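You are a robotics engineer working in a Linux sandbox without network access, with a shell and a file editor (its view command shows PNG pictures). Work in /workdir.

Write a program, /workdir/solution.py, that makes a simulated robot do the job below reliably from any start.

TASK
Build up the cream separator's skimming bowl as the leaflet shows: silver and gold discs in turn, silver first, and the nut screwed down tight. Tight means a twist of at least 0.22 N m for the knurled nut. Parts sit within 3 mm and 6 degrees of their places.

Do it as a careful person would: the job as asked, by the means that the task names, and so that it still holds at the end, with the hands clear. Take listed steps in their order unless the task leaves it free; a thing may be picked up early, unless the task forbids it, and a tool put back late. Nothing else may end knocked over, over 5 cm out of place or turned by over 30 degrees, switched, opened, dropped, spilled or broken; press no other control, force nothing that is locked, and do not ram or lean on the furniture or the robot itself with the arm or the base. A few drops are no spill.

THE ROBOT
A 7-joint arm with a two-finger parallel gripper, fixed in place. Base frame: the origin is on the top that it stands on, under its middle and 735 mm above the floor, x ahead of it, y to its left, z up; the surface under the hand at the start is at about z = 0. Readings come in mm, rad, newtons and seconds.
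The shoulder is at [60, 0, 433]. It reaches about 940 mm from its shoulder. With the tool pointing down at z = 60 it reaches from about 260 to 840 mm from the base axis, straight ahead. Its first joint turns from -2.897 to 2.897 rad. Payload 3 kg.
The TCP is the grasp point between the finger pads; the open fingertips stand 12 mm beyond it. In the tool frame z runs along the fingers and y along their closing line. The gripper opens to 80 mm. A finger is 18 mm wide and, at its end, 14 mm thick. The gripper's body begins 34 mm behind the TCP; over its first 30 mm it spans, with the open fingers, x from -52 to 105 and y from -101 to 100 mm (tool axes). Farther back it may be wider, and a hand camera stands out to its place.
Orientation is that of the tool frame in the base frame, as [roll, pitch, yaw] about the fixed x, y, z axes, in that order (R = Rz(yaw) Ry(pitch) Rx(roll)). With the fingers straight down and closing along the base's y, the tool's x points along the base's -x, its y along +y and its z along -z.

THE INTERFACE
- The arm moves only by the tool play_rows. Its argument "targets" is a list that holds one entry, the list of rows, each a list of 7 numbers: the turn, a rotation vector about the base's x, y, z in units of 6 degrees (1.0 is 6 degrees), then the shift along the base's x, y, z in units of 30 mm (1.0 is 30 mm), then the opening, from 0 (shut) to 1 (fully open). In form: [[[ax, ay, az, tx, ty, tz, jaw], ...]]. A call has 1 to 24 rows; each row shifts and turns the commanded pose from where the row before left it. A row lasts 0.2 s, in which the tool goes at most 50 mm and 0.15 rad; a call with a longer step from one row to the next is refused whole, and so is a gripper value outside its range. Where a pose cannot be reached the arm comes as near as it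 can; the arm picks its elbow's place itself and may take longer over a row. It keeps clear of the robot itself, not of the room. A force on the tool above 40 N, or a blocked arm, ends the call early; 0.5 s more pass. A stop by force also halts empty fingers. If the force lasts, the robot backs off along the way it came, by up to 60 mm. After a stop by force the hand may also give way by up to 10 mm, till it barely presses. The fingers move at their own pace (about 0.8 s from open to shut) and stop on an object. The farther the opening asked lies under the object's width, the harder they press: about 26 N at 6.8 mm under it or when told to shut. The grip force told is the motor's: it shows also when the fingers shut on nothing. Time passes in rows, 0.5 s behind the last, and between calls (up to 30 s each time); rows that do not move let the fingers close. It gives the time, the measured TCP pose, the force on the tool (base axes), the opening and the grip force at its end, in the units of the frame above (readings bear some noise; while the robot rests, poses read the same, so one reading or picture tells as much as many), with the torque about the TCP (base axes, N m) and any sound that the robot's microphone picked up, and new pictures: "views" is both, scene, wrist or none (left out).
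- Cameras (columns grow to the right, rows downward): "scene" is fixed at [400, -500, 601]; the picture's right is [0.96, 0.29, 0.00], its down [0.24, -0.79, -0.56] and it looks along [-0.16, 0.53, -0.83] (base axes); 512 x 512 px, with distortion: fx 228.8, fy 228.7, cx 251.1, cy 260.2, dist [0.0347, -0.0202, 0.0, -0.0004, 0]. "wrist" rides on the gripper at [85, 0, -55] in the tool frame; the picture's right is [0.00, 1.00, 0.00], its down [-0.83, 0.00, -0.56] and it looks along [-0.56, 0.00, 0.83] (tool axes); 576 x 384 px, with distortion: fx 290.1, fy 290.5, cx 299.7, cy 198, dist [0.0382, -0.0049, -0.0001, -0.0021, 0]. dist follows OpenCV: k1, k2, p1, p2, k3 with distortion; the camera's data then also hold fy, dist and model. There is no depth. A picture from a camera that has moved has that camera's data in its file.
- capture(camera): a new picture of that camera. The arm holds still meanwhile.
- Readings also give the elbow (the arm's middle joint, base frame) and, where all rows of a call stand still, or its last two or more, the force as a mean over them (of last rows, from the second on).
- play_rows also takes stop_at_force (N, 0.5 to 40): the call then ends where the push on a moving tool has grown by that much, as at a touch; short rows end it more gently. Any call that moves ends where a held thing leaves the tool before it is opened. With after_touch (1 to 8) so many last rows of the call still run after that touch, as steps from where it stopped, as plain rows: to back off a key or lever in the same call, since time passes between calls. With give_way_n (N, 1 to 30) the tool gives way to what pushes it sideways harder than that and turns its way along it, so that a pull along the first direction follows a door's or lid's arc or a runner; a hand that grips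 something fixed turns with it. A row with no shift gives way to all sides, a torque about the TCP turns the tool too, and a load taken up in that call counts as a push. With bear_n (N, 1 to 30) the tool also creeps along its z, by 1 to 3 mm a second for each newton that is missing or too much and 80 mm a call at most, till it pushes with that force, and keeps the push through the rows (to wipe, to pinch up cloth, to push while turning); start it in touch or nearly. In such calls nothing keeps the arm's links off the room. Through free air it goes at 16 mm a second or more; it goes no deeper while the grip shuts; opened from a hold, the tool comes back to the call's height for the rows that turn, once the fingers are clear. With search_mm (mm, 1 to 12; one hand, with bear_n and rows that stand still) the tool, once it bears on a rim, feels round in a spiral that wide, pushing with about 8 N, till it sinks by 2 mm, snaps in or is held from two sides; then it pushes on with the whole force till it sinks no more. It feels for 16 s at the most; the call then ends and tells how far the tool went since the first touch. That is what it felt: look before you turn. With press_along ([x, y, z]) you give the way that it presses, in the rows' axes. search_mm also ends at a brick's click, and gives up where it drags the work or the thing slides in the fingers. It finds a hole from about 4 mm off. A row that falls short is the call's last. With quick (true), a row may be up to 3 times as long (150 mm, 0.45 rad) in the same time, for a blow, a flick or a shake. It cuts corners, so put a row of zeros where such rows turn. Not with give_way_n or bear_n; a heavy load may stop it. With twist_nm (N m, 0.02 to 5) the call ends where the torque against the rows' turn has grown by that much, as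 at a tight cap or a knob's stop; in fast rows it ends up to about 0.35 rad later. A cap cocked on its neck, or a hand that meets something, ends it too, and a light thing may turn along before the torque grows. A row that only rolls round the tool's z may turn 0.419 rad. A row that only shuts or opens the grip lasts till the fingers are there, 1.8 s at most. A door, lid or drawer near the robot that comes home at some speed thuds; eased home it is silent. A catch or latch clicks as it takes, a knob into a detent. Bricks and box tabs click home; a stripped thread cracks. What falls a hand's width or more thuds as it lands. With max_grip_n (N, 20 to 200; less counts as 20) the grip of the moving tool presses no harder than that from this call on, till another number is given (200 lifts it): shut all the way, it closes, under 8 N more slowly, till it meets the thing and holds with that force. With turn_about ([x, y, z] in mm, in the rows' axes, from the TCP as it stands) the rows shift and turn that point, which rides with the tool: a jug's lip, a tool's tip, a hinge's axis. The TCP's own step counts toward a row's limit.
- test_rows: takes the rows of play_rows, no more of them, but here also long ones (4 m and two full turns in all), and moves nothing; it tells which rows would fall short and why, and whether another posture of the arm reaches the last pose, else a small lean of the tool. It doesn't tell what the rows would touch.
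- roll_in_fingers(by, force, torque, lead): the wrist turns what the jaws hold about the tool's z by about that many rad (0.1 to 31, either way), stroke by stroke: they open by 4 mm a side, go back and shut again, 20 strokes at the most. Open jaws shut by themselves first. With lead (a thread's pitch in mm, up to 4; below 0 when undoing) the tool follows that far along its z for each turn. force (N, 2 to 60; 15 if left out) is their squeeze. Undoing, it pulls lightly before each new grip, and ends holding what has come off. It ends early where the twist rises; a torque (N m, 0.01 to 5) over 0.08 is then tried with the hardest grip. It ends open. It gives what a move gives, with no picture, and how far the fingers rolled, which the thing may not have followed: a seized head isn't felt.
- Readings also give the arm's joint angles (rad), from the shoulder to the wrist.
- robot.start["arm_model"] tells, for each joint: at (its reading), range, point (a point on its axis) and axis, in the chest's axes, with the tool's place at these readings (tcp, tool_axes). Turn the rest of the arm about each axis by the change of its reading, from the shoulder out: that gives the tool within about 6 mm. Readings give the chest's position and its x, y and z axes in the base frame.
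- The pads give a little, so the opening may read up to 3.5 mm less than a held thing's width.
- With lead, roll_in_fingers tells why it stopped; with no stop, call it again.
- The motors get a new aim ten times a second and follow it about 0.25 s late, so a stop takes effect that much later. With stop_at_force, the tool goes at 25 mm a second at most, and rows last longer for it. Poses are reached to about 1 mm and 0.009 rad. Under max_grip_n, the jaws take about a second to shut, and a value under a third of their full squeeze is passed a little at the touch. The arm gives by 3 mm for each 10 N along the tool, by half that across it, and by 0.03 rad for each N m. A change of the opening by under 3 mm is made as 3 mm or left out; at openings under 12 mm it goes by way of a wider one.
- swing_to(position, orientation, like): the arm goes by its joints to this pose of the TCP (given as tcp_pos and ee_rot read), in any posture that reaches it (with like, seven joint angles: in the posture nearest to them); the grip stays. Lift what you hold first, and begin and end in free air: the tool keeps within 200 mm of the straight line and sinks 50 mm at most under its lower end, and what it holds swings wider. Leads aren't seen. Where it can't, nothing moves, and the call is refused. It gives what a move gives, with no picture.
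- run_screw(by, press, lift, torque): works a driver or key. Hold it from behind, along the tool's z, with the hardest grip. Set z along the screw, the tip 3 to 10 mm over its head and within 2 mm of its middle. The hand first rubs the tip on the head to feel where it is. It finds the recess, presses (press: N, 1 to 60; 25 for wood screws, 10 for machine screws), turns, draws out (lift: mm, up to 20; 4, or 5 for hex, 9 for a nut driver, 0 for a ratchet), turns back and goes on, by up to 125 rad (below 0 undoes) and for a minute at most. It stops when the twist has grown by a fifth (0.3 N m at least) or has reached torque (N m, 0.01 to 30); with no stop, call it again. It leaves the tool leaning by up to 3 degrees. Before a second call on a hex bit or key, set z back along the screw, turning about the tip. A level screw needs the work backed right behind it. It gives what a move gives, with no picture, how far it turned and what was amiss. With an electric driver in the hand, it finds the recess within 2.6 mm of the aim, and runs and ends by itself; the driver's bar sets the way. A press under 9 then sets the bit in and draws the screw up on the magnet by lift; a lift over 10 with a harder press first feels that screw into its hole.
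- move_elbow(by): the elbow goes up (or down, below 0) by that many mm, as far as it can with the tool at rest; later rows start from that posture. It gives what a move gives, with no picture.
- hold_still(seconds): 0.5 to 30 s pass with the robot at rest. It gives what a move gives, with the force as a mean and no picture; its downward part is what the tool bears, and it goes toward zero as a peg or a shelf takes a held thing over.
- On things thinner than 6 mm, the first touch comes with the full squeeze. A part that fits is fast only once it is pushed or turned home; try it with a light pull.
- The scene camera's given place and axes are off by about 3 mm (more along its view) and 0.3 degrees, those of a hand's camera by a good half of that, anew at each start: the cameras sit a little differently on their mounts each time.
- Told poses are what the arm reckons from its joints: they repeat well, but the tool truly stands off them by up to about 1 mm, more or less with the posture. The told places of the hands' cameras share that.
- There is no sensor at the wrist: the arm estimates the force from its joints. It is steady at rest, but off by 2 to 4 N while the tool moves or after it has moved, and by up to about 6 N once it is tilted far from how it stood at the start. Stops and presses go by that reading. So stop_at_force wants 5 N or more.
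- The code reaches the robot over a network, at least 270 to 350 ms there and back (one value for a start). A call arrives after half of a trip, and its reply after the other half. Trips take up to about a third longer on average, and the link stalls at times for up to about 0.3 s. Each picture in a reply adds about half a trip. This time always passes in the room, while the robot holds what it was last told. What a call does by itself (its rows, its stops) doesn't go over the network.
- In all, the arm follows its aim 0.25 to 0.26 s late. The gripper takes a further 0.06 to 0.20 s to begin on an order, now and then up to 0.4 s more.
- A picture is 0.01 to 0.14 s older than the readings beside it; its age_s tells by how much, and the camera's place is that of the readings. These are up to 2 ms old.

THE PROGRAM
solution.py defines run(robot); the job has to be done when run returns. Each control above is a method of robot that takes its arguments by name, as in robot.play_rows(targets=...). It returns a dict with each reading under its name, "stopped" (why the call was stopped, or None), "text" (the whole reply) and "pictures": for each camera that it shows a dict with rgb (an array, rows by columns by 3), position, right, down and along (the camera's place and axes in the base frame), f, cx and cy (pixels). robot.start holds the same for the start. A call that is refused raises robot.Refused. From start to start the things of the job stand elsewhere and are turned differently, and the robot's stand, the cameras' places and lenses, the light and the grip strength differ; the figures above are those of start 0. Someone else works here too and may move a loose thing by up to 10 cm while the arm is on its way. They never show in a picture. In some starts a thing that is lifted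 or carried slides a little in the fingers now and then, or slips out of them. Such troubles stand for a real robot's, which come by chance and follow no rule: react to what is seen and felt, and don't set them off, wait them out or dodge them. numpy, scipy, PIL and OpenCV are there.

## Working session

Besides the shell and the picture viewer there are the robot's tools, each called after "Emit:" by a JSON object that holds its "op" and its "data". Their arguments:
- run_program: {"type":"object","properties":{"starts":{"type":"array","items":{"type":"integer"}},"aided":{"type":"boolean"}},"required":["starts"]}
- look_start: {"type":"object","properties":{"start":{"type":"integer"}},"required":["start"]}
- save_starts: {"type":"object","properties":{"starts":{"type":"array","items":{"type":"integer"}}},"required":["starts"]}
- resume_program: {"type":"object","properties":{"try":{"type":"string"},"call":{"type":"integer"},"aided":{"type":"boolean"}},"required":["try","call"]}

Start 0 reads:
t: 0.0
tcp_pos: [472.5, -110.2, 315.9]
ee_rot: [3.141, 0.0, 3.14]
contact_force: [0.0, 0.0, 0.0]
torque: [0.0, 0.0, 0.0]
grip_width: 80.0
finger_force: 0.1
joint angles: [0.244, -0.204, -0.517, 2.604, -0.152, 0.723, -0.148]
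elbow: [75.9, -37.9, 757.3]
chest position: [0.0, -0.1, 433.0]
chest axes: [[1.0, -0.0004, 0.0], [0.0004, 1.0, 0.0], [0.0, 0.0, 1.0]]
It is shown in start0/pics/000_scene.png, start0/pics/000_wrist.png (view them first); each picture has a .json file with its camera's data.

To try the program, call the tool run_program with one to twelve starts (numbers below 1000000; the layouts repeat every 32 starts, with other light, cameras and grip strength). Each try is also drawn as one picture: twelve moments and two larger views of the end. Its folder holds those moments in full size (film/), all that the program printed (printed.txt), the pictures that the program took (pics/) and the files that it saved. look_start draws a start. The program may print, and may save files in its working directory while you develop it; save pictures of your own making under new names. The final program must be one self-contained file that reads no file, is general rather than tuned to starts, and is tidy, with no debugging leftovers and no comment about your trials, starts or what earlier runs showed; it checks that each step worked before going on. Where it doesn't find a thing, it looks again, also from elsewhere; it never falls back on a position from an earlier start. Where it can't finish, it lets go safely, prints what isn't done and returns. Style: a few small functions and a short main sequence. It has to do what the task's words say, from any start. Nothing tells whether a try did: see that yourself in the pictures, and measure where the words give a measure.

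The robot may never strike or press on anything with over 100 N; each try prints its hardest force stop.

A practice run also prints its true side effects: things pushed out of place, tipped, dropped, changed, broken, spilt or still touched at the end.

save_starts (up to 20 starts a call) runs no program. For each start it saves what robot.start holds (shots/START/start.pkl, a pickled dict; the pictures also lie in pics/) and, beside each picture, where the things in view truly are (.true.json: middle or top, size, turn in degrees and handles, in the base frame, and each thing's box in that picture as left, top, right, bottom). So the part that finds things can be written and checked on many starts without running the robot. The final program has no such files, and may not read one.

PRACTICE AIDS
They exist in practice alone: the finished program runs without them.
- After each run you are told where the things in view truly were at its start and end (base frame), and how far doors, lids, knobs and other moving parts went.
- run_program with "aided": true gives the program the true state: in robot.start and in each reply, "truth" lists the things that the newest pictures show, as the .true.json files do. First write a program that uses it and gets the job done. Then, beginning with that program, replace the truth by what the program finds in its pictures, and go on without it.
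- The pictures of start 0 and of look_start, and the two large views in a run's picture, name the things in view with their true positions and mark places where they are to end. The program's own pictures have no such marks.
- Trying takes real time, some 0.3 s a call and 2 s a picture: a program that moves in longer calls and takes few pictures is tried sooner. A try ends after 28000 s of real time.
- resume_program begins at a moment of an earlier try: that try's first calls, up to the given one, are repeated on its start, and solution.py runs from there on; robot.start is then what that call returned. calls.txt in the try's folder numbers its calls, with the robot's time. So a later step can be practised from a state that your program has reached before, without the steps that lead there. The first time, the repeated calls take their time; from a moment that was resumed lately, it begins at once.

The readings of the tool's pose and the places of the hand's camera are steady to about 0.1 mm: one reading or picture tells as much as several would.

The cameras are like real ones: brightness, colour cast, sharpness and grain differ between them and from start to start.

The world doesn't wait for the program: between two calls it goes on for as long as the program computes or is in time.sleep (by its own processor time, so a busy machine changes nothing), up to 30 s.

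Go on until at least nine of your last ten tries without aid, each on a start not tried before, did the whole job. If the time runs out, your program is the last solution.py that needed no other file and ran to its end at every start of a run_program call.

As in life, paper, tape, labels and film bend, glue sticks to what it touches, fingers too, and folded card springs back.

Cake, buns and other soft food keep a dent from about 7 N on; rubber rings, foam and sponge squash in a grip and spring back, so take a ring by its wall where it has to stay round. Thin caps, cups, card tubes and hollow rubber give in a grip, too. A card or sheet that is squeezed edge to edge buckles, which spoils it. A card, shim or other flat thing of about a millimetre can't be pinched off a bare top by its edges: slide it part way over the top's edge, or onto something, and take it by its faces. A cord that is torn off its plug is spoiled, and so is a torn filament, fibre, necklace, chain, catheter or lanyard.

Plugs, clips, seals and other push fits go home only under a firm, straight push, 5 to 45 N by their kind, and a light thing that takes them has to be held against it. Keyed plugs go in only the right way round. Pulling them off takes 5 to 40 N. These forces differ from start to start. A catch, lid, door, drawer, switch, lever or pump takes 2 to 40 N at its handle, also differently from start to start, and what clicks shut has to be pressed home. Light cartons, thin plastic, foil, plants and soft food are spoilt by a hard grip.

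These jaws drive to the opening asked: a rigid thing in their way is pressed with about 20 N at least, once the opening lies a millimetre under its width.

```bash
cd /workdir; ls -laR . | head -50; cat start0/pics/*.json; nproc; python3 -V
```

```text
.:
total 16
drwxr-xr-x  4 agent agent 4096 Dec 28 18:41 .
drwxr-xr-x 22 root  root  4096 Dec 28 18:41 ..
drwxr-xr-x  2 agent agent 4096 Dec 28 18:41 pics
drwxr-xr-x  3 agent agent 4096 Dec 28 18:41 start0

./pics:
total 8
drwxr-xr-x 2 agent agent 4096 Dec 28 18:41 .
drwxr-xr-x 4 agent agent 4096 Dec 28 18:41 ..

./start0:
total 12
drwxr-xr-x 3 agent agent 4096 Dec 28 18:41 .
drwxr-xr-x 4 agent agent 4096 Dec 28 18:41 ..
drwxr-xr-x 2 agent agent 4096 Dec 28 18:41 pics

./start0/pics:
total 660
drwxr-xr-x 2 agent agent   4096 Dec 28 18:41 .
drwxr-xr-x 3 agent agent   4096 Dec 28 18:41 ..
-rw-r--r-- 1 agent agent    271 Jan  1  1970 000_scene.json
-rw-r--r-- 1 agent agent 395090 Jan  1  1970 000_scene.png
-rw-r--r-- 1 agent agent    274 Jan  1  1970 000_wrist.json
-rw-r--r-- 1 agent agent 261129 Jan  1  1970 000_wrist.png
{"position": [400.0, -500.0, 601.0], "right": [0.9561, 0.2929, 0.0], "down": [0.2435, -0.7949, -0.5558], "along": [-0.1628, 0.5314, -0.8313], "f": 228.8, "cx": 251.1, "cy": 260.2, "fy": 228.7, "dist": [0.0347, -0.0202, 0.0, -0.0004, 0], "model": "radial", "age_s": 0.019}{"position": [388.1, -110.5, 371.3], "right": [0.0011, 1.0, 0.0006], "down": [0.8263, -0.0013, 0.5633], "along": [0.5633, -0.0001, -0.8263], "f": 290.1, "cx": 299.7, "cy": 198.0, "fy": 290.5, "dist": [0.0382, -0.0049, -0.0001, -0.0021, 0], "model": "radial", "age_s": 0.025}2
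Python 3.13.15
```

View /workdir/start0/pics/000_scene.png

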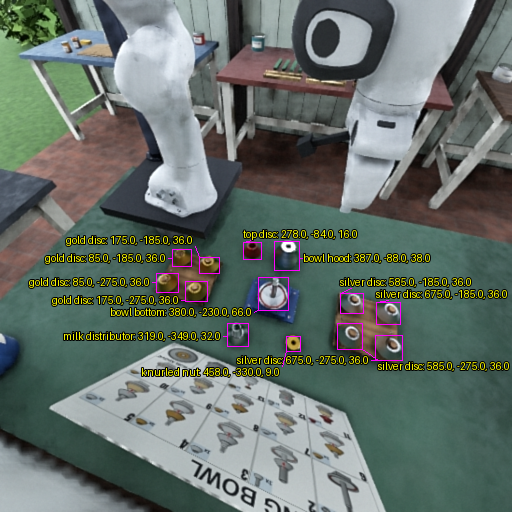

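View /workdir/start0/pics/000_wrist.png

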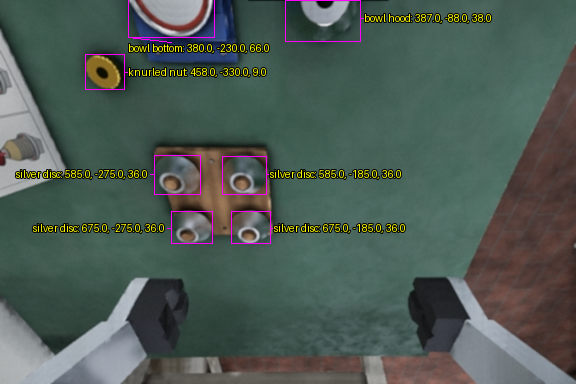

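Emit:
{"op": "save_starts", "data": {"starts": [0,1,2,3,4,5,6,7,8,9,10,11,12,13,14,15,16,17,18,19]}}

```text
shots/0: start.pkl, pics/000_scene.true.json, pics/000_wrist.true.json
shots/1: start.pkl, pics/000_scene.true.json, pics/000_wrist.true.json
shots/2: start.pkl, pics/000_scene.true.json, pics/000_wrist.true.json
shots/3: start.pkl, pics/000_scene.true.json, pics/000_wrist.true.json
shots/4: start.pkl, pics/000_scene.true.json, pics/000_wrist.true.json
shots/5: start.pkl, pics/000_scene.true.json, pics/000_wrist.true.json
shots/6: start.pkl, pics/000_scene.true.json, pics/000_wrist.true.json
shots/7: start.pkl, pics/000_scene.true.json, pics/000_wrist.true.json
shots/8: start.pkl, pics/000_scene.true.json, pics/000_wrist.true.json
shots/9: start.pkl, pics/000_scene.true.json, pics/000_wrist.true.json
shots/10: start.pkl, pics/000_scene.true.json, pics/000_wrist.true.json
shots/11: start.pkl, pics/000_scene.true.json, pics/000_wrist.true.json
shots/12: start.pkl, pics/000_scene.true.json, pics/000_wrist.true.json
shots/13: start.pkl, pics/000_scene.true.json, pics/000_wrist.true.json
shots/14: start.pkl, pics/000_scene.true.json, pics/000_wrist.true.json
shots/15: start.pkl, pics/000_scene.true.json, pics/000_wrist.true.json
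shots/16: start.pkl, pics/000_scene.true.json, pics/000_wrist.true.json
shots/17: start.pkl, pics/000_scene.true.json, pics/000_wrist.true.json
shots/18: start.pkl, pics/000_scene.true.json, pics/000_wrist.true.json
shots/19: start.pkl, pics/000_scene.true.json, pics/000_wrist.true.json
```

Emit:
{"op": "look_start", "data": {"start": 1}}

```text
t: 0.0
tcp_pos: [262.7, 419.9, 335.4]
ee_rot: [-3.142, 0.0, -3.141]
contact_force: [0.0, 0.0, 0.0]
torque: [0.0, 0.0, 0.0]
grip_width: 80.0
finger_force: 0.2
joint angles: [1.058, -0.106, 0.065, 2.463, 0.009, 0.784, 1.115]
elbow: [79.1, 44.8, 756.0]
chest position: [0.0, 0.0, 432.9]
chest axes: [[1.0, -0.0002, 0.0], [0.0002, 1.0, 0.0], [0.0, 0.0, 1.0]]
pictures: runs/002_start1/pics/000_scene.png, runs/002_start1/pics/000_wrist.png
```

```bash
cd /workdir; ls -R shots/0 runs; cat shots/0/pics/000_scene.true.json; echo; cat shots/0/pics/000_wrist.true.json; python3 -c "
import pickle
d=pickle.load(open('shots/0/start.pkl','rb'))
for k,v in d.items():
    if k=='pictures':
        for c,p in v.items(): print(c,{a:(b if a!='rgb' else b.shape) for a,b in p.items()})
    else: print(k,v)
"; pip list 2>/dev/null
```

```text
runs:
002_start1

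runs/002_start1:
pics

runs/002_start1/pics:
000_scene.json
000_scene.png
000_wrist.json
000_wrist.png

shots/0:
pics
start.pkl

shots/0/pics:
000_scene.json
000_scene.png
000_scene.true.json
000_wrist.json
000_wrist.png
000_wrist.true.json
{"time_s": 0.0, "things": [{"name": "milk distributor", "centre": [319.0, -349.0, 32.0], "size": [54.0, 51.0, 64.0], "yaw": -85.0, "tilt": 0, "foot_top_z": [0.0, 64.0], "box": [227, 323, 248, 346]}, {"name": "silver disc", "centre": [675.0, -185.0, 36.0], "size": [59.0, 58.0, 20.0], "yaw": 180.0, "tilt": 0, "foot_top_z": [26.0, 46.0], "box": [376, 302, 400, 324]}, {"name": "silver disc", "centre": [675.0, -275.0, 36.0], "size": [59.0, 58.0, 20.0], "yaw": 180.0, "tilt": 0, "foot_top_z": [26.0, 46.0], "box": [375, 335, 402, 360]}, {"name": "silver disc", "centre": [585.0, -185.0, 36.0], "size": [59.0, 58.0, 20.0], "yaw": 180.0, "tilt": 0, "foot_top_z": [26.0, 46.0], "box": [340, 293, 363, 313]}, {"name": "silver disc", "centre": [585.0, -275.0, 36.0], "size": [59.0, 58.0, 20.0], "yaw": 180.0, "tilt": 0, "foot_top_z": [26.0, 46.0], "box": [337, 323, 362, 349]}, {"name": "gold disc", "centre": [175.0, -185.0, 36.0], "size": [59.0, 58.0, 20.0], "yaw": 180.0, "tilt": 0, "foot_top_z": [26.0, 46.0], "box": [199, 257, 219, 273]}, {"name": "gold disc", "centre": [175.0, -275.0, 36.0], "size": [59.0, 58.0, 20.0], "yaw": 180.0, "tilt": 0, "foot_top_z": [26.0, 46.0], "box": [185, 281, 207, 301]}, {"name": "gold disc", "centre": [85.0, -185.0, 36.0], "size": [59.0, 58.0, 20.0], "yaw": 180.0, "tilt": 0, "foot_top_z": [26.0, 46.0], "box": [172, 249, 191, 266]}, {"name": "gold disc", "centre": [85.0, -275.0, 36.0], "size": [59.0, 58.0, 20.0], "yaw": 180.0, "tilt": 0, "foot_top_z": [26.0, 46.0], "box": [156, 273, 178, 292]}, {"name": "top disc", "centre":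 [278.0, -84.0, 16.0], "size": [59.0, 58.0, 32.0], "yaw": -169.0, "tilt": 0, "foot_top_z": [0.0, 33.0], "box": [243, 242, 261, 259]}, {"name": "bowl hood", "centre": [387.0, -88.0, 38.0], "size": [71.0, 71.0, 76.0], "yaw": -73.0, "tilt": 0, "foot_top_z": [0.0, 76.0], "box": [274, 241, 299, 270]}, {"name": "knurled nut", "centre": [458.0, -330.0, 9.0], "size": [34.0, 32.0, 17.0], "yaw": 55.0, "tilt": 0, "foot_top_z": [0.0, 17.0], "box": [286, 336, 300, 351]}, {"name": "bowl bottom", "centre": [380.0, -230.0, 66.0], "size": [80.0, 80.0, 116.0], "yaw": 180.0, "tilt": 0, "foot_top_z": [8.0, 124.0], "box": [258, 277, 288, 310]}]}
{"time_s": 0.0, "things": [{"name": "milk distributor", "centre": [319.0, -349.0, 32.0], "size": [54.0, 51.0, 64.0], "yaw": -85.0, "tilt": 0, "foot_top_z": [0.0, 64.0]}, {"name": "silver disc", "centre": [675.0, -185.0, 36.0], "size": [59.0, 58.0, 20.0], "yaw": 180.0, "tilt": 0, "foot_top_z": [26.0, 46.0], "box": [231, 211, 270, 243]}, {"name": "silver disc", "centre": [675.0, -275.0, 36.0], "size": [59.0, 58.0, 20.0], "yaw": 180.0, "tilt": 0, "foot_top_z": [26.0, 46.0], "box": [171, 211, 212, 243]}, {"name": "silver disc", "centre": [585.0, -185.0, 36.0], "size": [59.0, 58.0, 20.0], "yaw": 180.0, "tilt": 0, "foot_top_z": [26.0, 46.0], "box": [222, 156, 266, 194]}, {"name": "silver disc", "centre": [585.0, -275.0, 36.0], "size": [59.0, 58.0, 20.0], "yaw": 180.0, "tilt": 0, "foot_top_z": [26.0, 46.0], "box": [154, 155, 200, 194]}, {"name": "gold disc", "centre": [175.0, -185.0, 36.0], "size": [59.0, 58.0, 20.0], "yaw": 180.0, "tilt": 0, "foot_top_z": [26.0, 46.0]}, {"name": "gold disc", "centre": [175.0, -275.0, 36.0], "size": [59.0, 58.0, 20.0], "yaw": 180.0, "tilt": 0, "foot_top_z": [26.0, 46.0]}, {"name": "gold disc", "centre": [85.0, -185.0, 36.0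], "size": [59.0, 58.0, 20.0], "yaw": 180.0, "tilt": 0, "foot_top_z": [26.0, 46.0]}, {"name": "gold disc", "centre": [85.0, -275.0, 36.0], "size": [59.0, 58.0, 20.0], "yaw": 180.0, "tilt": 0, "foot_top_z": [26.0, 46.0]}, {"name": "top disc", "centre": [278.0, -84.0, 16.0], "size": [59.0, 58.0, 32.0], "yaw": -169.0, "tilt": 0, "foot_top_z": [0.0, 33.0]}, {"name": "bowl hood", "centre": [387.0, -88.0, 38.0], "size": [71.0, 71.0, 76.0], "yaw": -73.0, "tilt": 0, "foot_top_z": [0.0, 76.0], "box": [285, 0, 360, 41]}, {"name": "knurled nut", "centre": [458.0, -330.0, 9.0], "size": [34.0, 32.0, 17.0], "yaw": 55.0, "tilt": 0, "foot_top_z": [0.0, 17.0], "box": [85, 54, 124, 89]}, {"name": "bowl bottom", "centre": [380.0, -230.0, 66.0], "size": [80.0, 80.0, 116.0], "yaw": 180.0, "tilt": 0, "foot_top_z": [8.0, 124.0], "box": [128, -2, 214, 37]}]}stopped None
text t: 0.0
tcp_pos: [472.5, -110.2, 315.9]
ee_rot: [3.141, 0.0, 3.14]
contact_force: [0.0, 0.0, 0.0]
torque: [0.0, 0.0, 0.0]
grip_width: 80.0
finger_force: 0.1
joint angles: [0.244, -0.204, -0.517, 2.604, -0.152, 0.723, -0.148]
elbow: [75.9, -37.9, 757.3]
chest position: [0.0, -0.1, 433.0]
chest axes: [[1.0, -0.0004, 0.0], [0.0004, 1.0, 0.0], [0.0, 0.0, 1.0]]
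t 0.0
tcp_pos [472.5, -110.2, 315.9]
ee_rot [3.141, 0.0, 3.14]
contact_force [0.0, 0.0, 0.0]
torque [0.0, 0.0, 0.0]
grip_width 80.0
finger_force 0.1
joint angles [0.244, -0.204, -0.517, 2.604, -0.152, 0.723, -0.148]
elbow [75.9, -37.9, 757.3]
chest position [0.0, -0.1, 433.0]
chest axes [[1.0, -0.0004, 0.0], [0.0004, 1.0, 0.0], [0.0, 0.0, 1.0]]
scene {'position': array([ 400., -500.,  601.]), 'right': array([0.9561, 0.2929, 0.    ]), 'down': array([ 0.2435, -0.7949, -0.5558]), 'along': array([-0.1628,  0.5314, -0.8313]), 'f': 228.8, 'cx': 251.1, 'cy': 260.2, 'fy': 228.7, 'dist': array([ 0.0347, -0.0202,  0.    , -0.0004,  0.    ]), 'model': 'radial', 'age_s': 0.019, 'rgb': (512, 512, 3)}
wrist {'position': array([ 388.1, -110.5,  371.3]), 'right': array([1.1e-03, 1.0e+00, 6.0e-04]), 'down': array([ 0.8263, -0.0013,  0.5633]), 'along': array([ 5.633e-01, -1.000e-04, -8.263e-01]), 'f': 290.1, 'cx': 299.7, 'cy': 198.0, 'fy': 290.5, 'dist': array([ 0.0382, -0.0049, -0.0001, -0.0021,  0.    ]), 'model': 'radial', 'age_s': 0.025, 'rgb': (384, 576, 3)}
arm_model {'at': [0.24417, -0.20508, -0.51592, 2.60316, -0.15237, 0.72274, -0.14748], 'range': [[-2.86234, 2.86234], [-1.72788, 1.72788], [-2.86234, 2.86234], [0.10472, 3.03687], [-2.86234, 2.86234], [-0.57596, 3.12414], [-3.64774, 2.07694]], 'point': [[60.0, 0.0, 0.0], [60.0, 0.0, 0.0], [-2.4, -15.6, 309.4], [75.6, -38.1, 324.0], [385.5, -96.9, 90.1], [385.5, -96.9, 90.1], [472.6, -109.9, -16.9]], 'axis': [[0.0, 0.0, 1.0], [-0.2418, 0.9703, 0.0], [-0.1975, -0.0492, 0.9791], [0.2583, 0.9608, 0.1004], [0.6545, -0.0976, -0.7498], [0.1475, 0.9891, 0.0], [0.0004, -0.0001, -1.0]], 'slides': [False, False, False, False, False, False, False], 'tcp': [472.6, -109.9, -116.9], 'tool_axes': [[-1.0, 0.0005, -0.0004], [0.0005, 1.0, -0.0001],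 [0.0004, -0.0001, -1.0]]}
```

View /workdir/runs/002_start1/pics/000_scene.png

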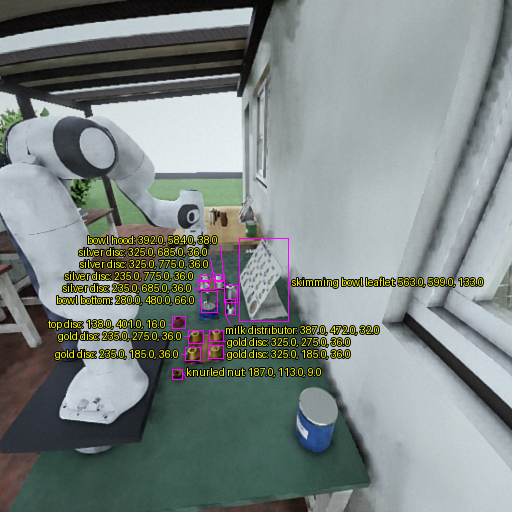

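View /workdir/runs/002_start1/pics/000_wrist.png

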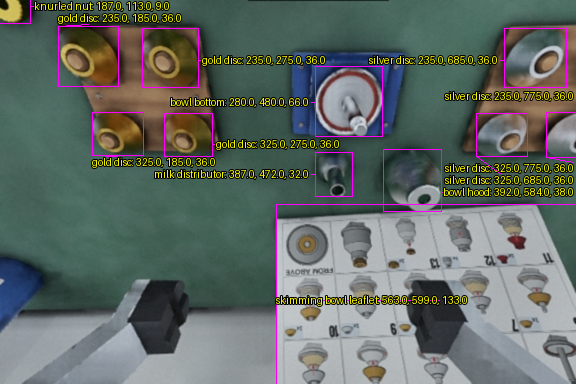

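Emit:
{"op": "save_starts", "data": {"starts": [20,21,22,23,24,25,26,27,28,29,30,31,32,33,34,35,36,37,38,39]}}

```text
shots/20: start.pkl, pics/000_scene.true.json, pics/000_wrist.true.json
shots/21: start.pkl, pics/000_scene.true.json, pics/000_wrist.true.json
shots/22: start.pkl, pics/000_scene.true.json, pics/000_wrist.true.json
shots/23: start.pkl, pics/000_scene.true.json, pics/000_wrist.true.json
shots/24: start.pkl, pics/000_scene.true.json, pics/000_wrist.true.json
shots/25: start.pkl, pics/000_scene.true.json, pics/000_wrist.true.json
shots/26: start.pkl, pics/000_scene.true.json, pics/000_wrist.true.json
shots/27: start.pkl, pics/000_scene.true.json, pics/000_wrist.true.json
shots/28: start.pkl, pics/000_scene.true.json, pics/000_wrist.true.json
shots/29: start.pkl, pics/000_scene.true.json, pics/000_wrist.true.json
shots/30: start.pkl, pics/000_scene.true.json, pics/000_wrist.true.json
shots/31: start.pkl, pics/000_scene.true.json, pics/000_wrist.true.json
shots/32: start.pkl, pics/000_scene.true.json, pics/000_wrist.true.json
shots/33: start.pkl, pics/000_scene.true.json, pics/000_wrist.true.json
shots/34: start.pkl, pics/000_scene.true.json, pics/000_wrist.true.json
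shots/35: start.pkl, pics/000_scene.true.json, pics/000_wrist.true.json
shots/36: start.pkl, pics/000_scene.true.json, pics/000_wrist.true.json
shots/37: start.pkl, pics/000_scene.true.json, pics/000_wrist.true.json
shots/38: start.pkl, pics/000_scene.true.json, pics/000_wrist.true.json
shots/39: start.pkl, pics/000_scene.true.json, pics/000_wrist.true.json
```

```bash
cd /workdir; mkdir -p tmp; cat > tmp/sum.py <<'E'
import json,pickle,numpy as np
for s in range(40):
    d=pickle.load(open(f'shots/{s}/start.pkl','rb'))
    T={}
    for c in('scene','wrist'):
        for t in json.load(open(f'shots/{s}/pics/000_{c}.true.json'))['things']:
            T[(t['name'],tuple(t['centre']))]=t
    print('==',s,'tcp',d['tcp_pos'],d['ee_rot'],'scene',d['pictures']['scene']['position'],d['pictures']['scene']['f'],d['pictures']['scene']['rgb'].shape,d['pictures']['wrist']['f'])
    o={}
    for (n,c),t in T.items(): o.setdefault(n,[]).append((int(c[0]),int(c[1]),int(c[2]),int(t['yaw'])))
    for n,v in o.items(): print('  ',n,v)
E
python3 tmp/sum.py | head -150
```

```text
== 0 tcp [472.5, -110.2, 315.9] [3.141, 0.0, 3.14] scene [ 400. -500.  601.] 228.8 (512, 512, 3) 290.1
   milk distributor [(319, -349, 32, -85)]
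   silver disc [(675, -185, 36, 180), (675, -275, 36, 180), (585, -185, 36, 180), (585, -275, 36, 180)]
   gold disc [(175, -185, 36, 180), (175, -275, 36, 180), (85, -185, 36, 180), (85, -275, 36, 180)]
   top disc [(278, -84, 16, -169)]
   bowl hood [(387, -88, 38, -73)]
   knurled nut [(458, -330, 9, 55)]
   bowl bottom [(380, -230, 66, 180)]
== 1 tcp [262.7, 419.9, 335.4] [-3.142, 0.0, -3.141] scene [ 400. -500.  761.] 229.1 (512, 512, 3) 290.1
   milk distributor [(387, 472, 32, -28)]
   silver disc [(235, 775, 36, -90), (325, 775, 36, -90), (235, 685, 36, -90), (325, 685, 36, -90)]
   gold disc [(235, 275, 36, -90), (325, 275, 36, -90), (235, 185, 36, -90), (325, 185, 36, -90)]
   top disc [(138, 401, 16, -13)]
   bowl hood [(392, 584, 38, -171)]
   knurled nut [(187, 113, 9, -36)]
   bowl bottom [(280, 480, 66, -90)]
   skimming bowl leaflet [(563, 599, 133, -85)]
== 2 tcp [413.7, 308.6, 350.1] [3.14, 0.0, -3.142] scene [ 50.  650.  601.1] 248.4 (512, 512, 3) 290.1
   milk distributor [(110, 438, 32, -1)]
   silver disc [(285, 725, 36, -90), (375, 725, 36, -90), (285, 635, 36, -90), (375, 635, 36, -90)]
   gold disc [(285, 225, 36, -90), (375, 225, 36, -90), (285, 135, 36, -90), (375, 135, 36, -90)]
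   top disc [(251, 538, 16, -69)]
   bowl hood [(394, 534, 38, 172)]
   knurled nut [(192, 370, 9, 126)]
   bowl bottom [(330, 430, 66, -90)]
   skimming bowl leaflet [(625, 418, 133, -97)]
== 3 tcp [357.9, 327.4, 307.5] [-3.141, 0.0, 3.141] scene [ 50. 500. 601.] 232.1 (512, 512, 3) 290.1
   milk distributor [(294, 653, 32, 2)]
   silver disc [(285, 525, 36, -90), (375, 525, 36, -90), (285, 435, 36, -90), (375, 435, 36, -90)]
   gold disc [(285, 25, 36, -90), (375, 25, 36, -90), (285, -65, 36, -90), (375, -65, 36, -90)]
   top disc [(107, 322, 16, -44)]
   bowl hood [(511, 458, 38, -169)]
   knurled nut [(488, 41, 9, -68)]
   bowl bottom [(330, 230, 66, -90)]
   skimming bowl leaflet [(641, 162, 133, -91)]
== 4 tcp [314.2, 353.1, 278.6] [3.14, 0.0, 3.138] scene [ 50.  500.  601.1] 238.2 (512, 512, 3) 290.1
   milk distributor [(398, 358, 32, 106)]
   silver disc [(235, 625, 36, -90), (325, 625, 36, -90), (235, 535, 36, -90), (325, 535, 36, -90)]
   gold disc [(235, 125, 36, -90), (325, 125, 36, -90), (235, 35, 36, -90), (325, 35, 36, -90)]
   top disc [(90, 314, 16, 83)]
   bowl hood [(436, 665, 38, 137)]
   knurled nut [(327, 220, 9, 106)]
   bowl bottom [(280, 330, 66, -90)]
   skimming bowl leaflet [(584, 331, 133, -96)]
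== 5 tcp [477.8, -83.7, 330.6] [-3.142, 0.0, -3.142] scene [  50. -650.  601.] 244.9 (512, 512, 3) 290.1
   milk distributor [(456, 149, 32, -116)]
   silver disc [(643, 240, 36, -135), (707, 177, 36, -135), (580, 177, 36, -135), (643, 113, 36, -135)]
   gold disc [(290, -113, 36, -135), (354, -177, 36, -135), (226, -177, 36, -135), (290, -240, 36, -135)]
   top disc [(285, 65, 16, -55)]
   bowl hood [(623, -18, 38, 111)]
   knurled nut [(126, -188, 9, -96)]
   bowl bottom [(467, 0, 66, -135)]
   skimming bowl leaflet [(696, -213, 133, -137)]
== 6 tcp [289.6, 314.9, 349.7] [3.14, 0.0, 3.14] scene [ 50. 650. 761.] 242.4 (512, 512, 3) 290.1
   milk distributor [(202, 525, 32, 130)]
   silver disc [(285, 775, 36, -90), (375, 775, 36, -90), (285, 685, 36, -90), (375, 685, 36, -90)]
   gold disc [(285, 275, 36, -90), (375, 275, 36, -90), (285, 185, 36, -90), (375, 185, 36, -90)]
   top disc [(427, 546, 16, 77)]
   bowl hood [(216, 379, 38, 146)]
   knurled nut [(482, 378, 9, -159)]
   bowl bottom [(330, 480, 66, -90)]
== 7 tcp [179.8, 439.6, 355.3] [-3.14, 0.0, 3.14] scene [ 400. -650.  761.] 250.9 (512, 512, 3) 290.1
   milk distributor [(266, 751, 32, 170)]
   silver disc [(285, 625, 36, -90), (375, 625, 36, -90), (285, 535, 36, -90), (375, 535, 36, -90)]
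   gold disc [(285, 125, 36, -90), (375, 125, 36, -90), (285, 35, 36, -90), (375, 35, 36, -90)]
   top disc [(450, 277, 16, 146)]
   bowl hood [(470, 509, 38, 72)]
   knurled nut [(439, 376, 9, -54)]
   bowl bottom [(330, 330, 66, -90)]
== 8 tcp [324.2, 342.7, 316.6] [3.142, 0.0, -3.142] scene [ 50. 500. 601.] 235.9 (512, 512, 3) 290.1
   milk distributor [(142, 499, 32, 52)]
   silver disc [(285, 675, 36, -90), (375, 675, 36, -90), (285, 585, 36, -90), (375, 585, 36, -90)]
   gold disc [(285, 175, 36, -90), (375, 175, 36, -90), (285, 85, 36, -90), (375, 85, 36, -90)]
   top disc [(90, 336, 16, -174)]
   bowl hood [(218, 313, 38, -2)]
   knurled nut [(208, 398, 9, 51)]
   bowl bottom [(330, 380, 66, -90)]
   skimming bowl leaflet [(552, 273, 133, -88)]
== 9 tcp [484.6, 17.4, 331.0] [-3.141, 0.0, 3.138] scene [ 400. -500.  601.] 227.4 (512, 512, 3) 290.1
   milk distributor [(354, 61, 32, 166)]
   silver disc [(679, 276, 36, -135), (742, 212, 36, -135), (615, 212, 36, -135), (679, 149, 36, -135)]
   gold disc [(325, -78, 36, -135), (389, -141, 36, -135), (262, -141, 36, -135), (325, -205, 36, -135)]
   top disc [(422, 174, 16, -30)]
   bowl hood [(422, -49, 38, -55)]
   knurled nut [(604, 114, 9, -47)]
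   bowl bottom [(502, 35, 66, -135)]
   skimming bowl leaflet [(707, -61, 133, -142)]
== 10 tcp [392.5, 311.8, 367.0] [3.142, 0.0, 3.14] scene [ 50. 650. 761.] 236.5 (512, 512, 3) 290.1
   milk distributor [(338, 583, 32, -16)]
   silver disc [(185, 775, 36, -90), (275, 775, 36, -90), (185, 685, 36, -90), (275, 685, 36, -90)]
   gold disc [(185, 275, 36, -90), (275, 275, 36, -90), (185, 185, 36, -90), (275, 185, 36, -90)]
   top disc [(91, 551, 16, 148)]
   bowl hood [(90, 444, 38, 114)]
   knurled nut [(263, 363, 9, 29)]
   bowl bottom [(230, 480, 66, -90)]
   skimming bowl leaflet [(522, 589, 133, -101)]
== 11 tcp [36.9, 515.8, 284.0] [-3.141, 0.0, -3.141] scene [220.  650.  761.1] 226.6 (512, 512, 3) 290.1
   milk distributor [(408, 383, 32, 83)]
   silver disc [(285, 775, 36, -90), (375, 775, 36, -90), (285, 685, 36, -90), (375, 685, 36, -90)]
   gold disc [(285, 275, 36, -90), (375, 275, 36, -90), (285, 185, 36, -90), (375, 185, 36, -90)]
   top disc [(196, 527, 16, -108)]
   bowl hood [(125, 788, 38, 129)]
   knurled nut [(432, 83, 9, 110)]
   bowl bottom [(330, 480, 66, -90)]
== 12 tcp [-8.8, 411.4, 363.7] [3.14, -0.002, -3.142] scene [220.  650.  761.1] 226.8 (512, 512, 3) 290.1
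   milk distributor [(104, 467, 32, -138)]
   silver disc [(285, 725, 36, -90), (375, 725, 36, -90), (285, 635, 36, -90), (375, 635, 36, -90)]
   gold disc [(285, 225, 36, -90), (375, 225, 36, -90), (285, 135, 36, -90), (375, 135, 36, -90)]
   top disc [(458, 362, 16, 87)]
   bowl hood [(177, 609, 38, -92)]
   knurled nut [(223, 321, 9, -48)]
== 13 tcp [260.3, 380.3, 372.7] [-3.141, 0.0, 3.141] scene [400. 650. 601.] 227.1 (512, 512, 3) 290.1
   milk distributor [(498, 665, 32, 149)]
   silver disc [(235, 675, 36, -90), (325, 675, 36, -90), (235, 585, 36, -90), (325, 585, 36, -90)]
   gold disc [(235, 175, 36, -90), (325, 175, 36, -90), (235, 85, 36, -90), (325, 85, 36, -90)]
   top disc [(183, 493, 16, -77)]
   bowl hood [(431, 433, 38, 145)]
   knurled nut [(411, 76, 9, -3)]
   bowl bottom [(280, 380, 66, -90)]
   skimming bowl leaflet [(601, 341, 133, -91)]
== 14 tcp [469.9, 304.2, 332.0] [-3.142, 0.0, -3.141] scene [400. 650. 761.] 240.4 (512, 512, 3) 290.1
   milk distributor [(5, 390, 32, -85)]
   silver disc [(185, 775, 36, -90), (275, 775, 36, -90), (185, 685, 36, -90), (275, 685, 36, -90)]
   gold disc [(185, 275, 36, -90), (275, 275, 36, -90), (185, 185, 36, -90), (275, 185, 36, -90)]
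   top disc [(229, 591, 16, -106)]
   bowl hood [(83, 620, 38, 56)]
   knurled nut [(112, 499, 9, 12)]
   skimming bowl leaflet [(464, 382, 133, -89)]
   bowl bottom [(230, 480, 66, -90)]
== 15 tcp [228.4, 389.9, 307.4] [-3.142, 0.0, -3.141] scene [400. 500. 601.] 256.4 (512, 512, 3) 290.1
   milk distributor [(462, 9, 32, -46)]
   silver disc [(276, 42, 36, 45), (212, 106, 36, 45), (339, 106, 36, 45), (276, 170, 36, 45)]
   gold disc [(629, 396, 36, 45), (566, 459, 36, 45), (693, 459, 36, 45), (629, 523, 36, 45)]
   top disc [(555, 138, 16, -95)]
   bowl hood [(184, 230, 38, -60)]
   knurled nut [(597, 297, 9, -98)]
   skimming bowl leaflet [(354, 564, 133, 34)]
   bowl bottom [(453, 283, 66, 45)]
== 16 tcp [222.7, 357.6, 280.6] [3.14, 0.002, 3.141] scene [400. 650. 601.] 236.3 (512, 512, 3) 290.1
   milk distributor [(392, 376, 32, 112)]
   silver disc [(235, 675, 36, -90), (325, 675, 36, -90), (235, 585, 36, -90), (325, 585, 36, -90)]
   gold disc [(235, 175, 36, -90), (325, 175, 36, -90), (235, 85, 36, -90), (325, 85, 36, -90)]
   top disc [(67, 516, 16, 92)]
   bowl hood [(137, 422, 38, -109)]
   knurled nut [(232, 284, 9, -34)]
   bowl bottom [(280, 380, 66, -90)]
   skimming bowl leaflet [(572, 355, 133, -92)]
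== 17 tcp [1.1, 558.4, 360.8] [3.142, 0.0, -3.14] scene [400.  500.  601.1] 227.1 (512, 512, 3) 290.1
   milk distributor [(444, 442, 32, 175)]
   silver disc [(285, 775, 36, -90), (375, 775, 36, -90), (285, 685, 36, -90), (375, 685, 36, -90)]Exception ignored on flushing sys.stdout:
BrokenPipeError: [Errno 32] Broken pipe
```

```bash
cd /workdir; cat > tmp/sum.py <<'E'
import json,pickle,numpy as np
for s in range(40):
    d=pickle.load(open(f'shots/{s}/start.pkl','rb'))
    T={}
    for c in('scene','wrist'):
        for t in json.load(open(f'shots/{s}/pics/000_{c}.true.json'))['things']:
            T[(t['name'],tuple(t['centre']))]=t
    o={}
    for (n,c),t in T.items(): o.setdefault(n.split()[0]+n.split()[1][:2],[]).append((int(c[0]),int(c[1]),int(t['yaw'])))
    print(s,'tcp',np.round(d['tcp_pos']).astype(int).tolist(),'cam',np.round(d['pictures']['scene']['position']).astype(int).tolist(),' '.join(f"{n}{v[0] if len(v)==1 else tuple(np.mean(v,0).astype(int).tolist()[:2]+[len(v)])}".replace(' ','') for n,v in sorted(o.items())))
E
python3 tmp/sum.py; grep -ho '"name": "skimming[^}]*}' shots/*/pics/*.true.json | head -3
python3 - <<'E'
from PIL import Image
for k in range(2):
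    im=Image.new('RGB',(4*512,4*512))
    for i in range(16):
        im.paste(Image.open(f'/workdir/shots/{k*16+i}/pics/000_scene.png'),((i%4)*512,(i//4)*512))
    im.save(f'/workdir/tmp/scenes{k}.png')
    im=Image.new('RGB',(4*576,4*384))
    for i in range(16):
        im.paste(Image.open(f'/workdir/shots/{k*16+i}/pics/000_wrist.png'),((i%4)*576,(i//4)*384))
    im.save(f'/workdir/tmp/wrists{k}.png')
E
```

```text
0 tcp [472, -110, 316] cam [400, -500, 601] bowlbo(380,-230,180) bowlho(387,-88,-73) golddi(130,-230,4) knurlednu(458,-330,55) milkdi(319,-349,-85) silverdi(630,-230,4) topdi(278,-84,-169)
1 tcp [263, 420, 335] cam [400, -500, 761] bowlbo(280,480,-90) bowlho(392,584,-171) golddi(280,230,4) knurlednu(187,113,-36) milkdi(387,472,-28) silverdi(280,730,4) skimmingbo(563,599,-85) topdi(138,401,-13)
2 tcp [414, 309, 350] cam [50, 650, 601] bowlbo(330,430,-90) bowlho(394,534,172) golddi(330,180,4) knurlednu(192,370,126) milkdi(110,438,-1) silverdi(330,680,4) skimmingbo(625,418,-97) topdi(251,538,-69)
3 tcp [358, 327, 308] cam [50, 500, 601] bowlbo(330,230,-90) bowlho(511,458,-169) golddi(330,-20,4) knurlednu(488,41,-68) milkdi(294,653,2) silverdi(330,480,4) skimmingbo(641,162,-91) topdi(107,322,-44)
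4 tcp [314, 353, 279] cam [50, 500, 601] bowlbo(280,330,-90) bowlho(436,665,137) golddi(280,80,4) knurlednu(327,220,106) milkdi(398,358,106) silverdi(280,580,4) skimmingbo(584,331,-96) topdi(90,314,83)
5 tcp [478, -84, 331] cam [50, -650, 601] bowlbo(467,0,-135) bowlho(623,-18,111) golddi(290,-176,4) knurlednu(126,-188,-96) milkdi(456,149,-116) silverdi(643,176,4) skimmingbo(696,-213,-137) topdi(285,65,-55)
6 tcp [290, 315, 350] cam [50, 650, 761] bowlbo(330,480,-90) bowlho(216,379,146) golddi(330,230,4) knurlednu(482,378,-159) milkdi(202,525,130) silverdi(330,730,4) topdi(427,546,77)
7 tcp [180, 440, 355] cam [400, -650, 761] bowlbo(330,330,-90) bowlho(470,509,72) golddi(330,80,4) knurlednu(439,376,-54) milkdi(266,751,170) silverdi(330,580,4) topdi(450,277,146)
8 tcp [324, 343, 317] cam [50, 500, 601] bowlbo(330,380,-90) bowlho(218,313,-2) golddi(330,130,4) knurlednu(208,398,51) milkdi(142,499,52) silverdi(330,630,4) skimmingbo(552,273,-88) topdi(90,336,-174)
9 tcp [485, 17, 331] cam [400, -500, 601] bowlbo(502,35,-135) bowlho(422,-49,-55) golddi(325,-141,4) knurlednu(604,114,-47) milkdi(354,61,166) silverdi(678,212,4) skimmingbo(707,-61,-142) topdi(422,174,-30)
10 tcp [392, 312, 367] cam [50, 650, 761] bowlbo(230,480,-90) bowlho(90,444,114) golddi(230,230,4) knurlednu(263,363,29) milkdi(338,583,-16) silverdi(230,730,4) skimmingbo(522,589,-101) topdi(91,551,148)
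11 tcp [37, 516, 284] cam [220, 650, 761] bowlbo(330,480,-90) bowlho(125,788,129) golddi(330,230,4) knurlednu(432,83,110) milkdi(408,383,83) silverdi(330,730,4) topdi(196,527,-108)
12 tcp [-9, 411, 364] cam [220, 650, 761] bowlho(177,609,-92) golddi(330,180,4) knurlednu(223,321,-48) milkdi(104,467,-138) silverdi(330,680,4) topdi(458,362,87)
13 tcp [260, 380, 373] cam [400, 650, 601] bowlbo(280,380,-90) bowlho(431,433,145) golddi(280,130,4) knurlednu(411,76,-3) milkdi(498,665,149) silverdi(280,630,4) skimmingbo(601,341,-91) topdi(183,493,-77)
14 tcp [470, 304, 332] cam [400, 650, 761] bowlbo(230,480,-90) bowlho(83,620,56) golddi(230,230,4) knurlednu(112,499,12) milkdi(5,390,-85) silverdi(230,730,4) skimmingbo(464,382,-89) topdi(229,591,-106)
15 tcp [228, 390, 307] cam [400, 500, 601] bowlbo(453,283,45) bowlho(184,230,-60) golddi(629,459,4) knurlednu(597,297,-98) milkdi(462,9,-46) silverdi(275,106,4) skimmingbo(354,564,34) topdi(555,138,-95)
16 tcp [223, 358, 281] cam [400, 650, 601] bowlbo(280,380,-90) bowlho(137,422,-109) golddi(280,130,4) knurlednu(232,284,-34) milkdi(392,376,112) silverdi(280,630,4) skimmingbo(572,355,-92) topdi(67,516,92)
17 tcp [1, 558, 361] cam [400, 500, 601] bowlho(160,639,-130) golddi(330,230,4) knurlednu(456,351,110) milkdi(444,442,175) silverdi(330,730,4) topdi(161,470,94)
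18 tcp [457, 164, 272] cam [400, 650, 601] bowlbo(280,330,-90) bowlho(433,556,-176) golddi(280,80,4) knurlednu(334,454,-90) milkdi(405,228,5) silverdi(280,580,4) skimmingbo(580,281,-87) topdi(77,383,133)
19 tcp [466, 137, 313] cam [400, 500, 761] bowlbo(396,424,-135) bowlho(690,431,82) golddi(219,247,4) knurlednu(232,407,6) milkdi(303,585,-22) silverdi(572,601,4) skimmingbo(553,143,-141) topdi(190,485,-170)
20 tcp [306, 443, 335] cam [50, 500, 601] bowlbo(280,430,-90) bowlho(484,715,89) golddi(280,180,4) knurlednu(287,544,-24) milkdi(149,399,-101) silverdi(280,680,4) skimmingbo(597,398,-92) topdi(389,310,118)
21 tcp [51, 433, 282] cam [400, -500, 761] bowlbo(330,480,-90) bowlho(47,591,59) golddi(330,230,4) knurlednu(382,591,-59) milkdi(439,392,109) silverdi(330,730,4) topdi(220,390,-100)
22 tcp [176, 458, 363] cam [400, 650, 761] bowlbo(230,430,-90) bowlho(344,357,132) golddi(230,180,4) knurlednu(151,292,-85) milkdi(82,714,2) silverdi(230,680,4) topdi(440,159,-67)
23 tcp [-27, 388, 348] cam [220, 650, 761] bowlbo(280,380,-90) bowlho(403,470,-30) golddi(280,130,4) knurlednu(82,342,-137) milkdi(158,413,0) silverdi(280,630,4) topdi(271,502,-16)
24 tcp [424, 160, 300] cam [50, -500, 601] bowlbo(502,106,-135) bowlho(658,81,-145) golddi(325,-70,4) knurlednu(470,-39,-21) milkdi(342,221,-146) silverdi(678,283,4) topdi(561,21,39)
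25 tcp [193, 483, 355] cam [400, -500, 601] bowlbo(330,480,-90) bowlho(479,515,32) golddi(330,230,4) knurlednu(491,393,-134) milkdi(187,680,-145) silverdi(330,730,4) topdi(174,463,-161)
26 tcp [78, 424, 327] cam [400, 500, 761] bowlho(667,242,-174) golddi(360,106,4) knurlednu(535,-77,46) milkdi(334,396,-151) silverdi(714,459,4) topdi(504,526,-113)
27 tcp [510, 231, 296] cam [220, 500, 761] bowlbo(330,130,-90) bowlho(466,132,-19) golddi(330,-120,4) knurlednu(445,-23,86) milkdi(280,519,-1) silverdi(330,380,4) skimmingbo(632,50,-91) topdi(352,241,-141)
28 tcp [479, 289, 316] cam [50, 500, 761] bowlbo(330,430,-90) bowlho(454,480,77) golddi(330,180,4) knurlednu(498,100,154) milkdi(199,552,160) silverdi(330,680,4) skimmingbo(648,394,-90) topdi(180,361,-160)
29 tcp [246, 499, 361] cam [400, 650, 601] bowlbo(280,430,-90) bowlho(446,254,-103) golddi(280,180,4) knurlednu(178,334,107) milkdi(143,499,-141) silverdi(280,680,4) topdi(424,433,160)
30 tcp [478, -84, 332] cam [50, -500, 601] bowlbo(537,142,-135) bowlho(683,137,91) golddi(360,-35,4) knurlednu(293,-177,104) milkdi(486,257,-169) silverdi(714,318,4) skimmingbo(702,-154,-136) topdi(506,-103,158)
31 tcp [474, -105, 288] cam [50, 500, 601] bowlbo(608,141,-135) bowlho(709,72,0) golddi(431,-35,4) knurlednu(341,102,-152) milkdi(415,132,44) silverdi(785,318,4) skimmingbo(847,-46,-138) topdi(421,231,-43)
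32 tcp [101, -437, 362] cam [400, -500, 761] bowlho(387,-88,-73) golddi(130,-230,4) knurlednu(458,-330,55) milkdi(319,-349,-85) silverdi(630,-230,4) skimmingbo(378,-521,177) topdi(278,-84,-169)
33 tcp [110, 390, 371] cam [400, 500, 761] bowlbo(280,480,-90) bowlho(392,584,-171) golddi(280,230,4) knurlednu(187,113,-36) milkdi(387,472,-28) silverdi(280,730,4) topdi(138,401,-13)
34 tcp [84, 369, 319] cam [400, 650, 601] bowlbo(330,430,-90) bowlho(393,534,172) golddi(330,180,4) knurlednu(192,370,126) milkdi(110,438,-1) silverdi(330,680,4) topdi(251,538,-69)
35 tcp [471, 174, 362] cam [220, 500, 601] bowlbo(330,230,-90) bowlho(511,458,-169) golddi(330,-20,4) knurlednu(488,41,-68) milkdi(294,653,2) silverdi(330,480,4) skimmingbo(641,162,-91) topdi(107,322,-44)
36 tcp [159, 471, 352] cam [400, 500, 601] bowlbo(280,330,-90) bowlho(436,665,137) golddi(280,80,4) knurlednu(327,220,106) milkdi(398,358,106) silverdi(280,580,4) topdi(90,314,83)
37 tcp [437, 212, 327] cam [50, -500, 761] bowlbo(467,0,-135) bowlho(623,-18,111) golddi(290,-176,4) knurlednu(126,-188,-96) milkdi(456,149,-116) silverdi(643,177,4) topdi(285,65,-55)
38 tcp [33, 438, 370] cam [220, 650, 761] bowlho(216,379,146) golddi(330,230,4) knurlednu(482,378,-159) milkdi(202,525,130) silverdi(330,730,4) topdi(427,546,77)
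39 tcp [299, 320, 320] cam [50, 650, 601] bowlbo(330,330,-90) bowlho(470,509,72) golddi(330,80,4) knurlednu(439,376,-54) milkdi(266,751,170) silverdi(330,580,4) skimmingbo(653,358,-88) topdi(450,277,146)
"name": "skimming bowl leaflet", "centre": [563.0, 599.0, 133.0], "size": [420.0, 193.0, 265.0], "yaw": -85.0, "tilt": 0, "foot_top_z": [0.0, 265.0], "box": [239, 238, 288, 321]}
"name": "skimming bowl leaflet", "centre": [563.0, 599.0, 133.0], "size": [420.0, 193.0, 265.0], "yaw": -85.0, "tilt": 0, "foot_top_z": [0.0, 265.0], "box": [276, 204, 602, 400]}
"name": "skimming bowl leaflet", "centre": [522.0, 589.0, 133.0], "size": [420.0, 193.0, 265.0], "yaw": -101.0, "tilt": 0, "foot_top_z": [0.0, 265.0], "box": [78, 187, 250, 319]}
```

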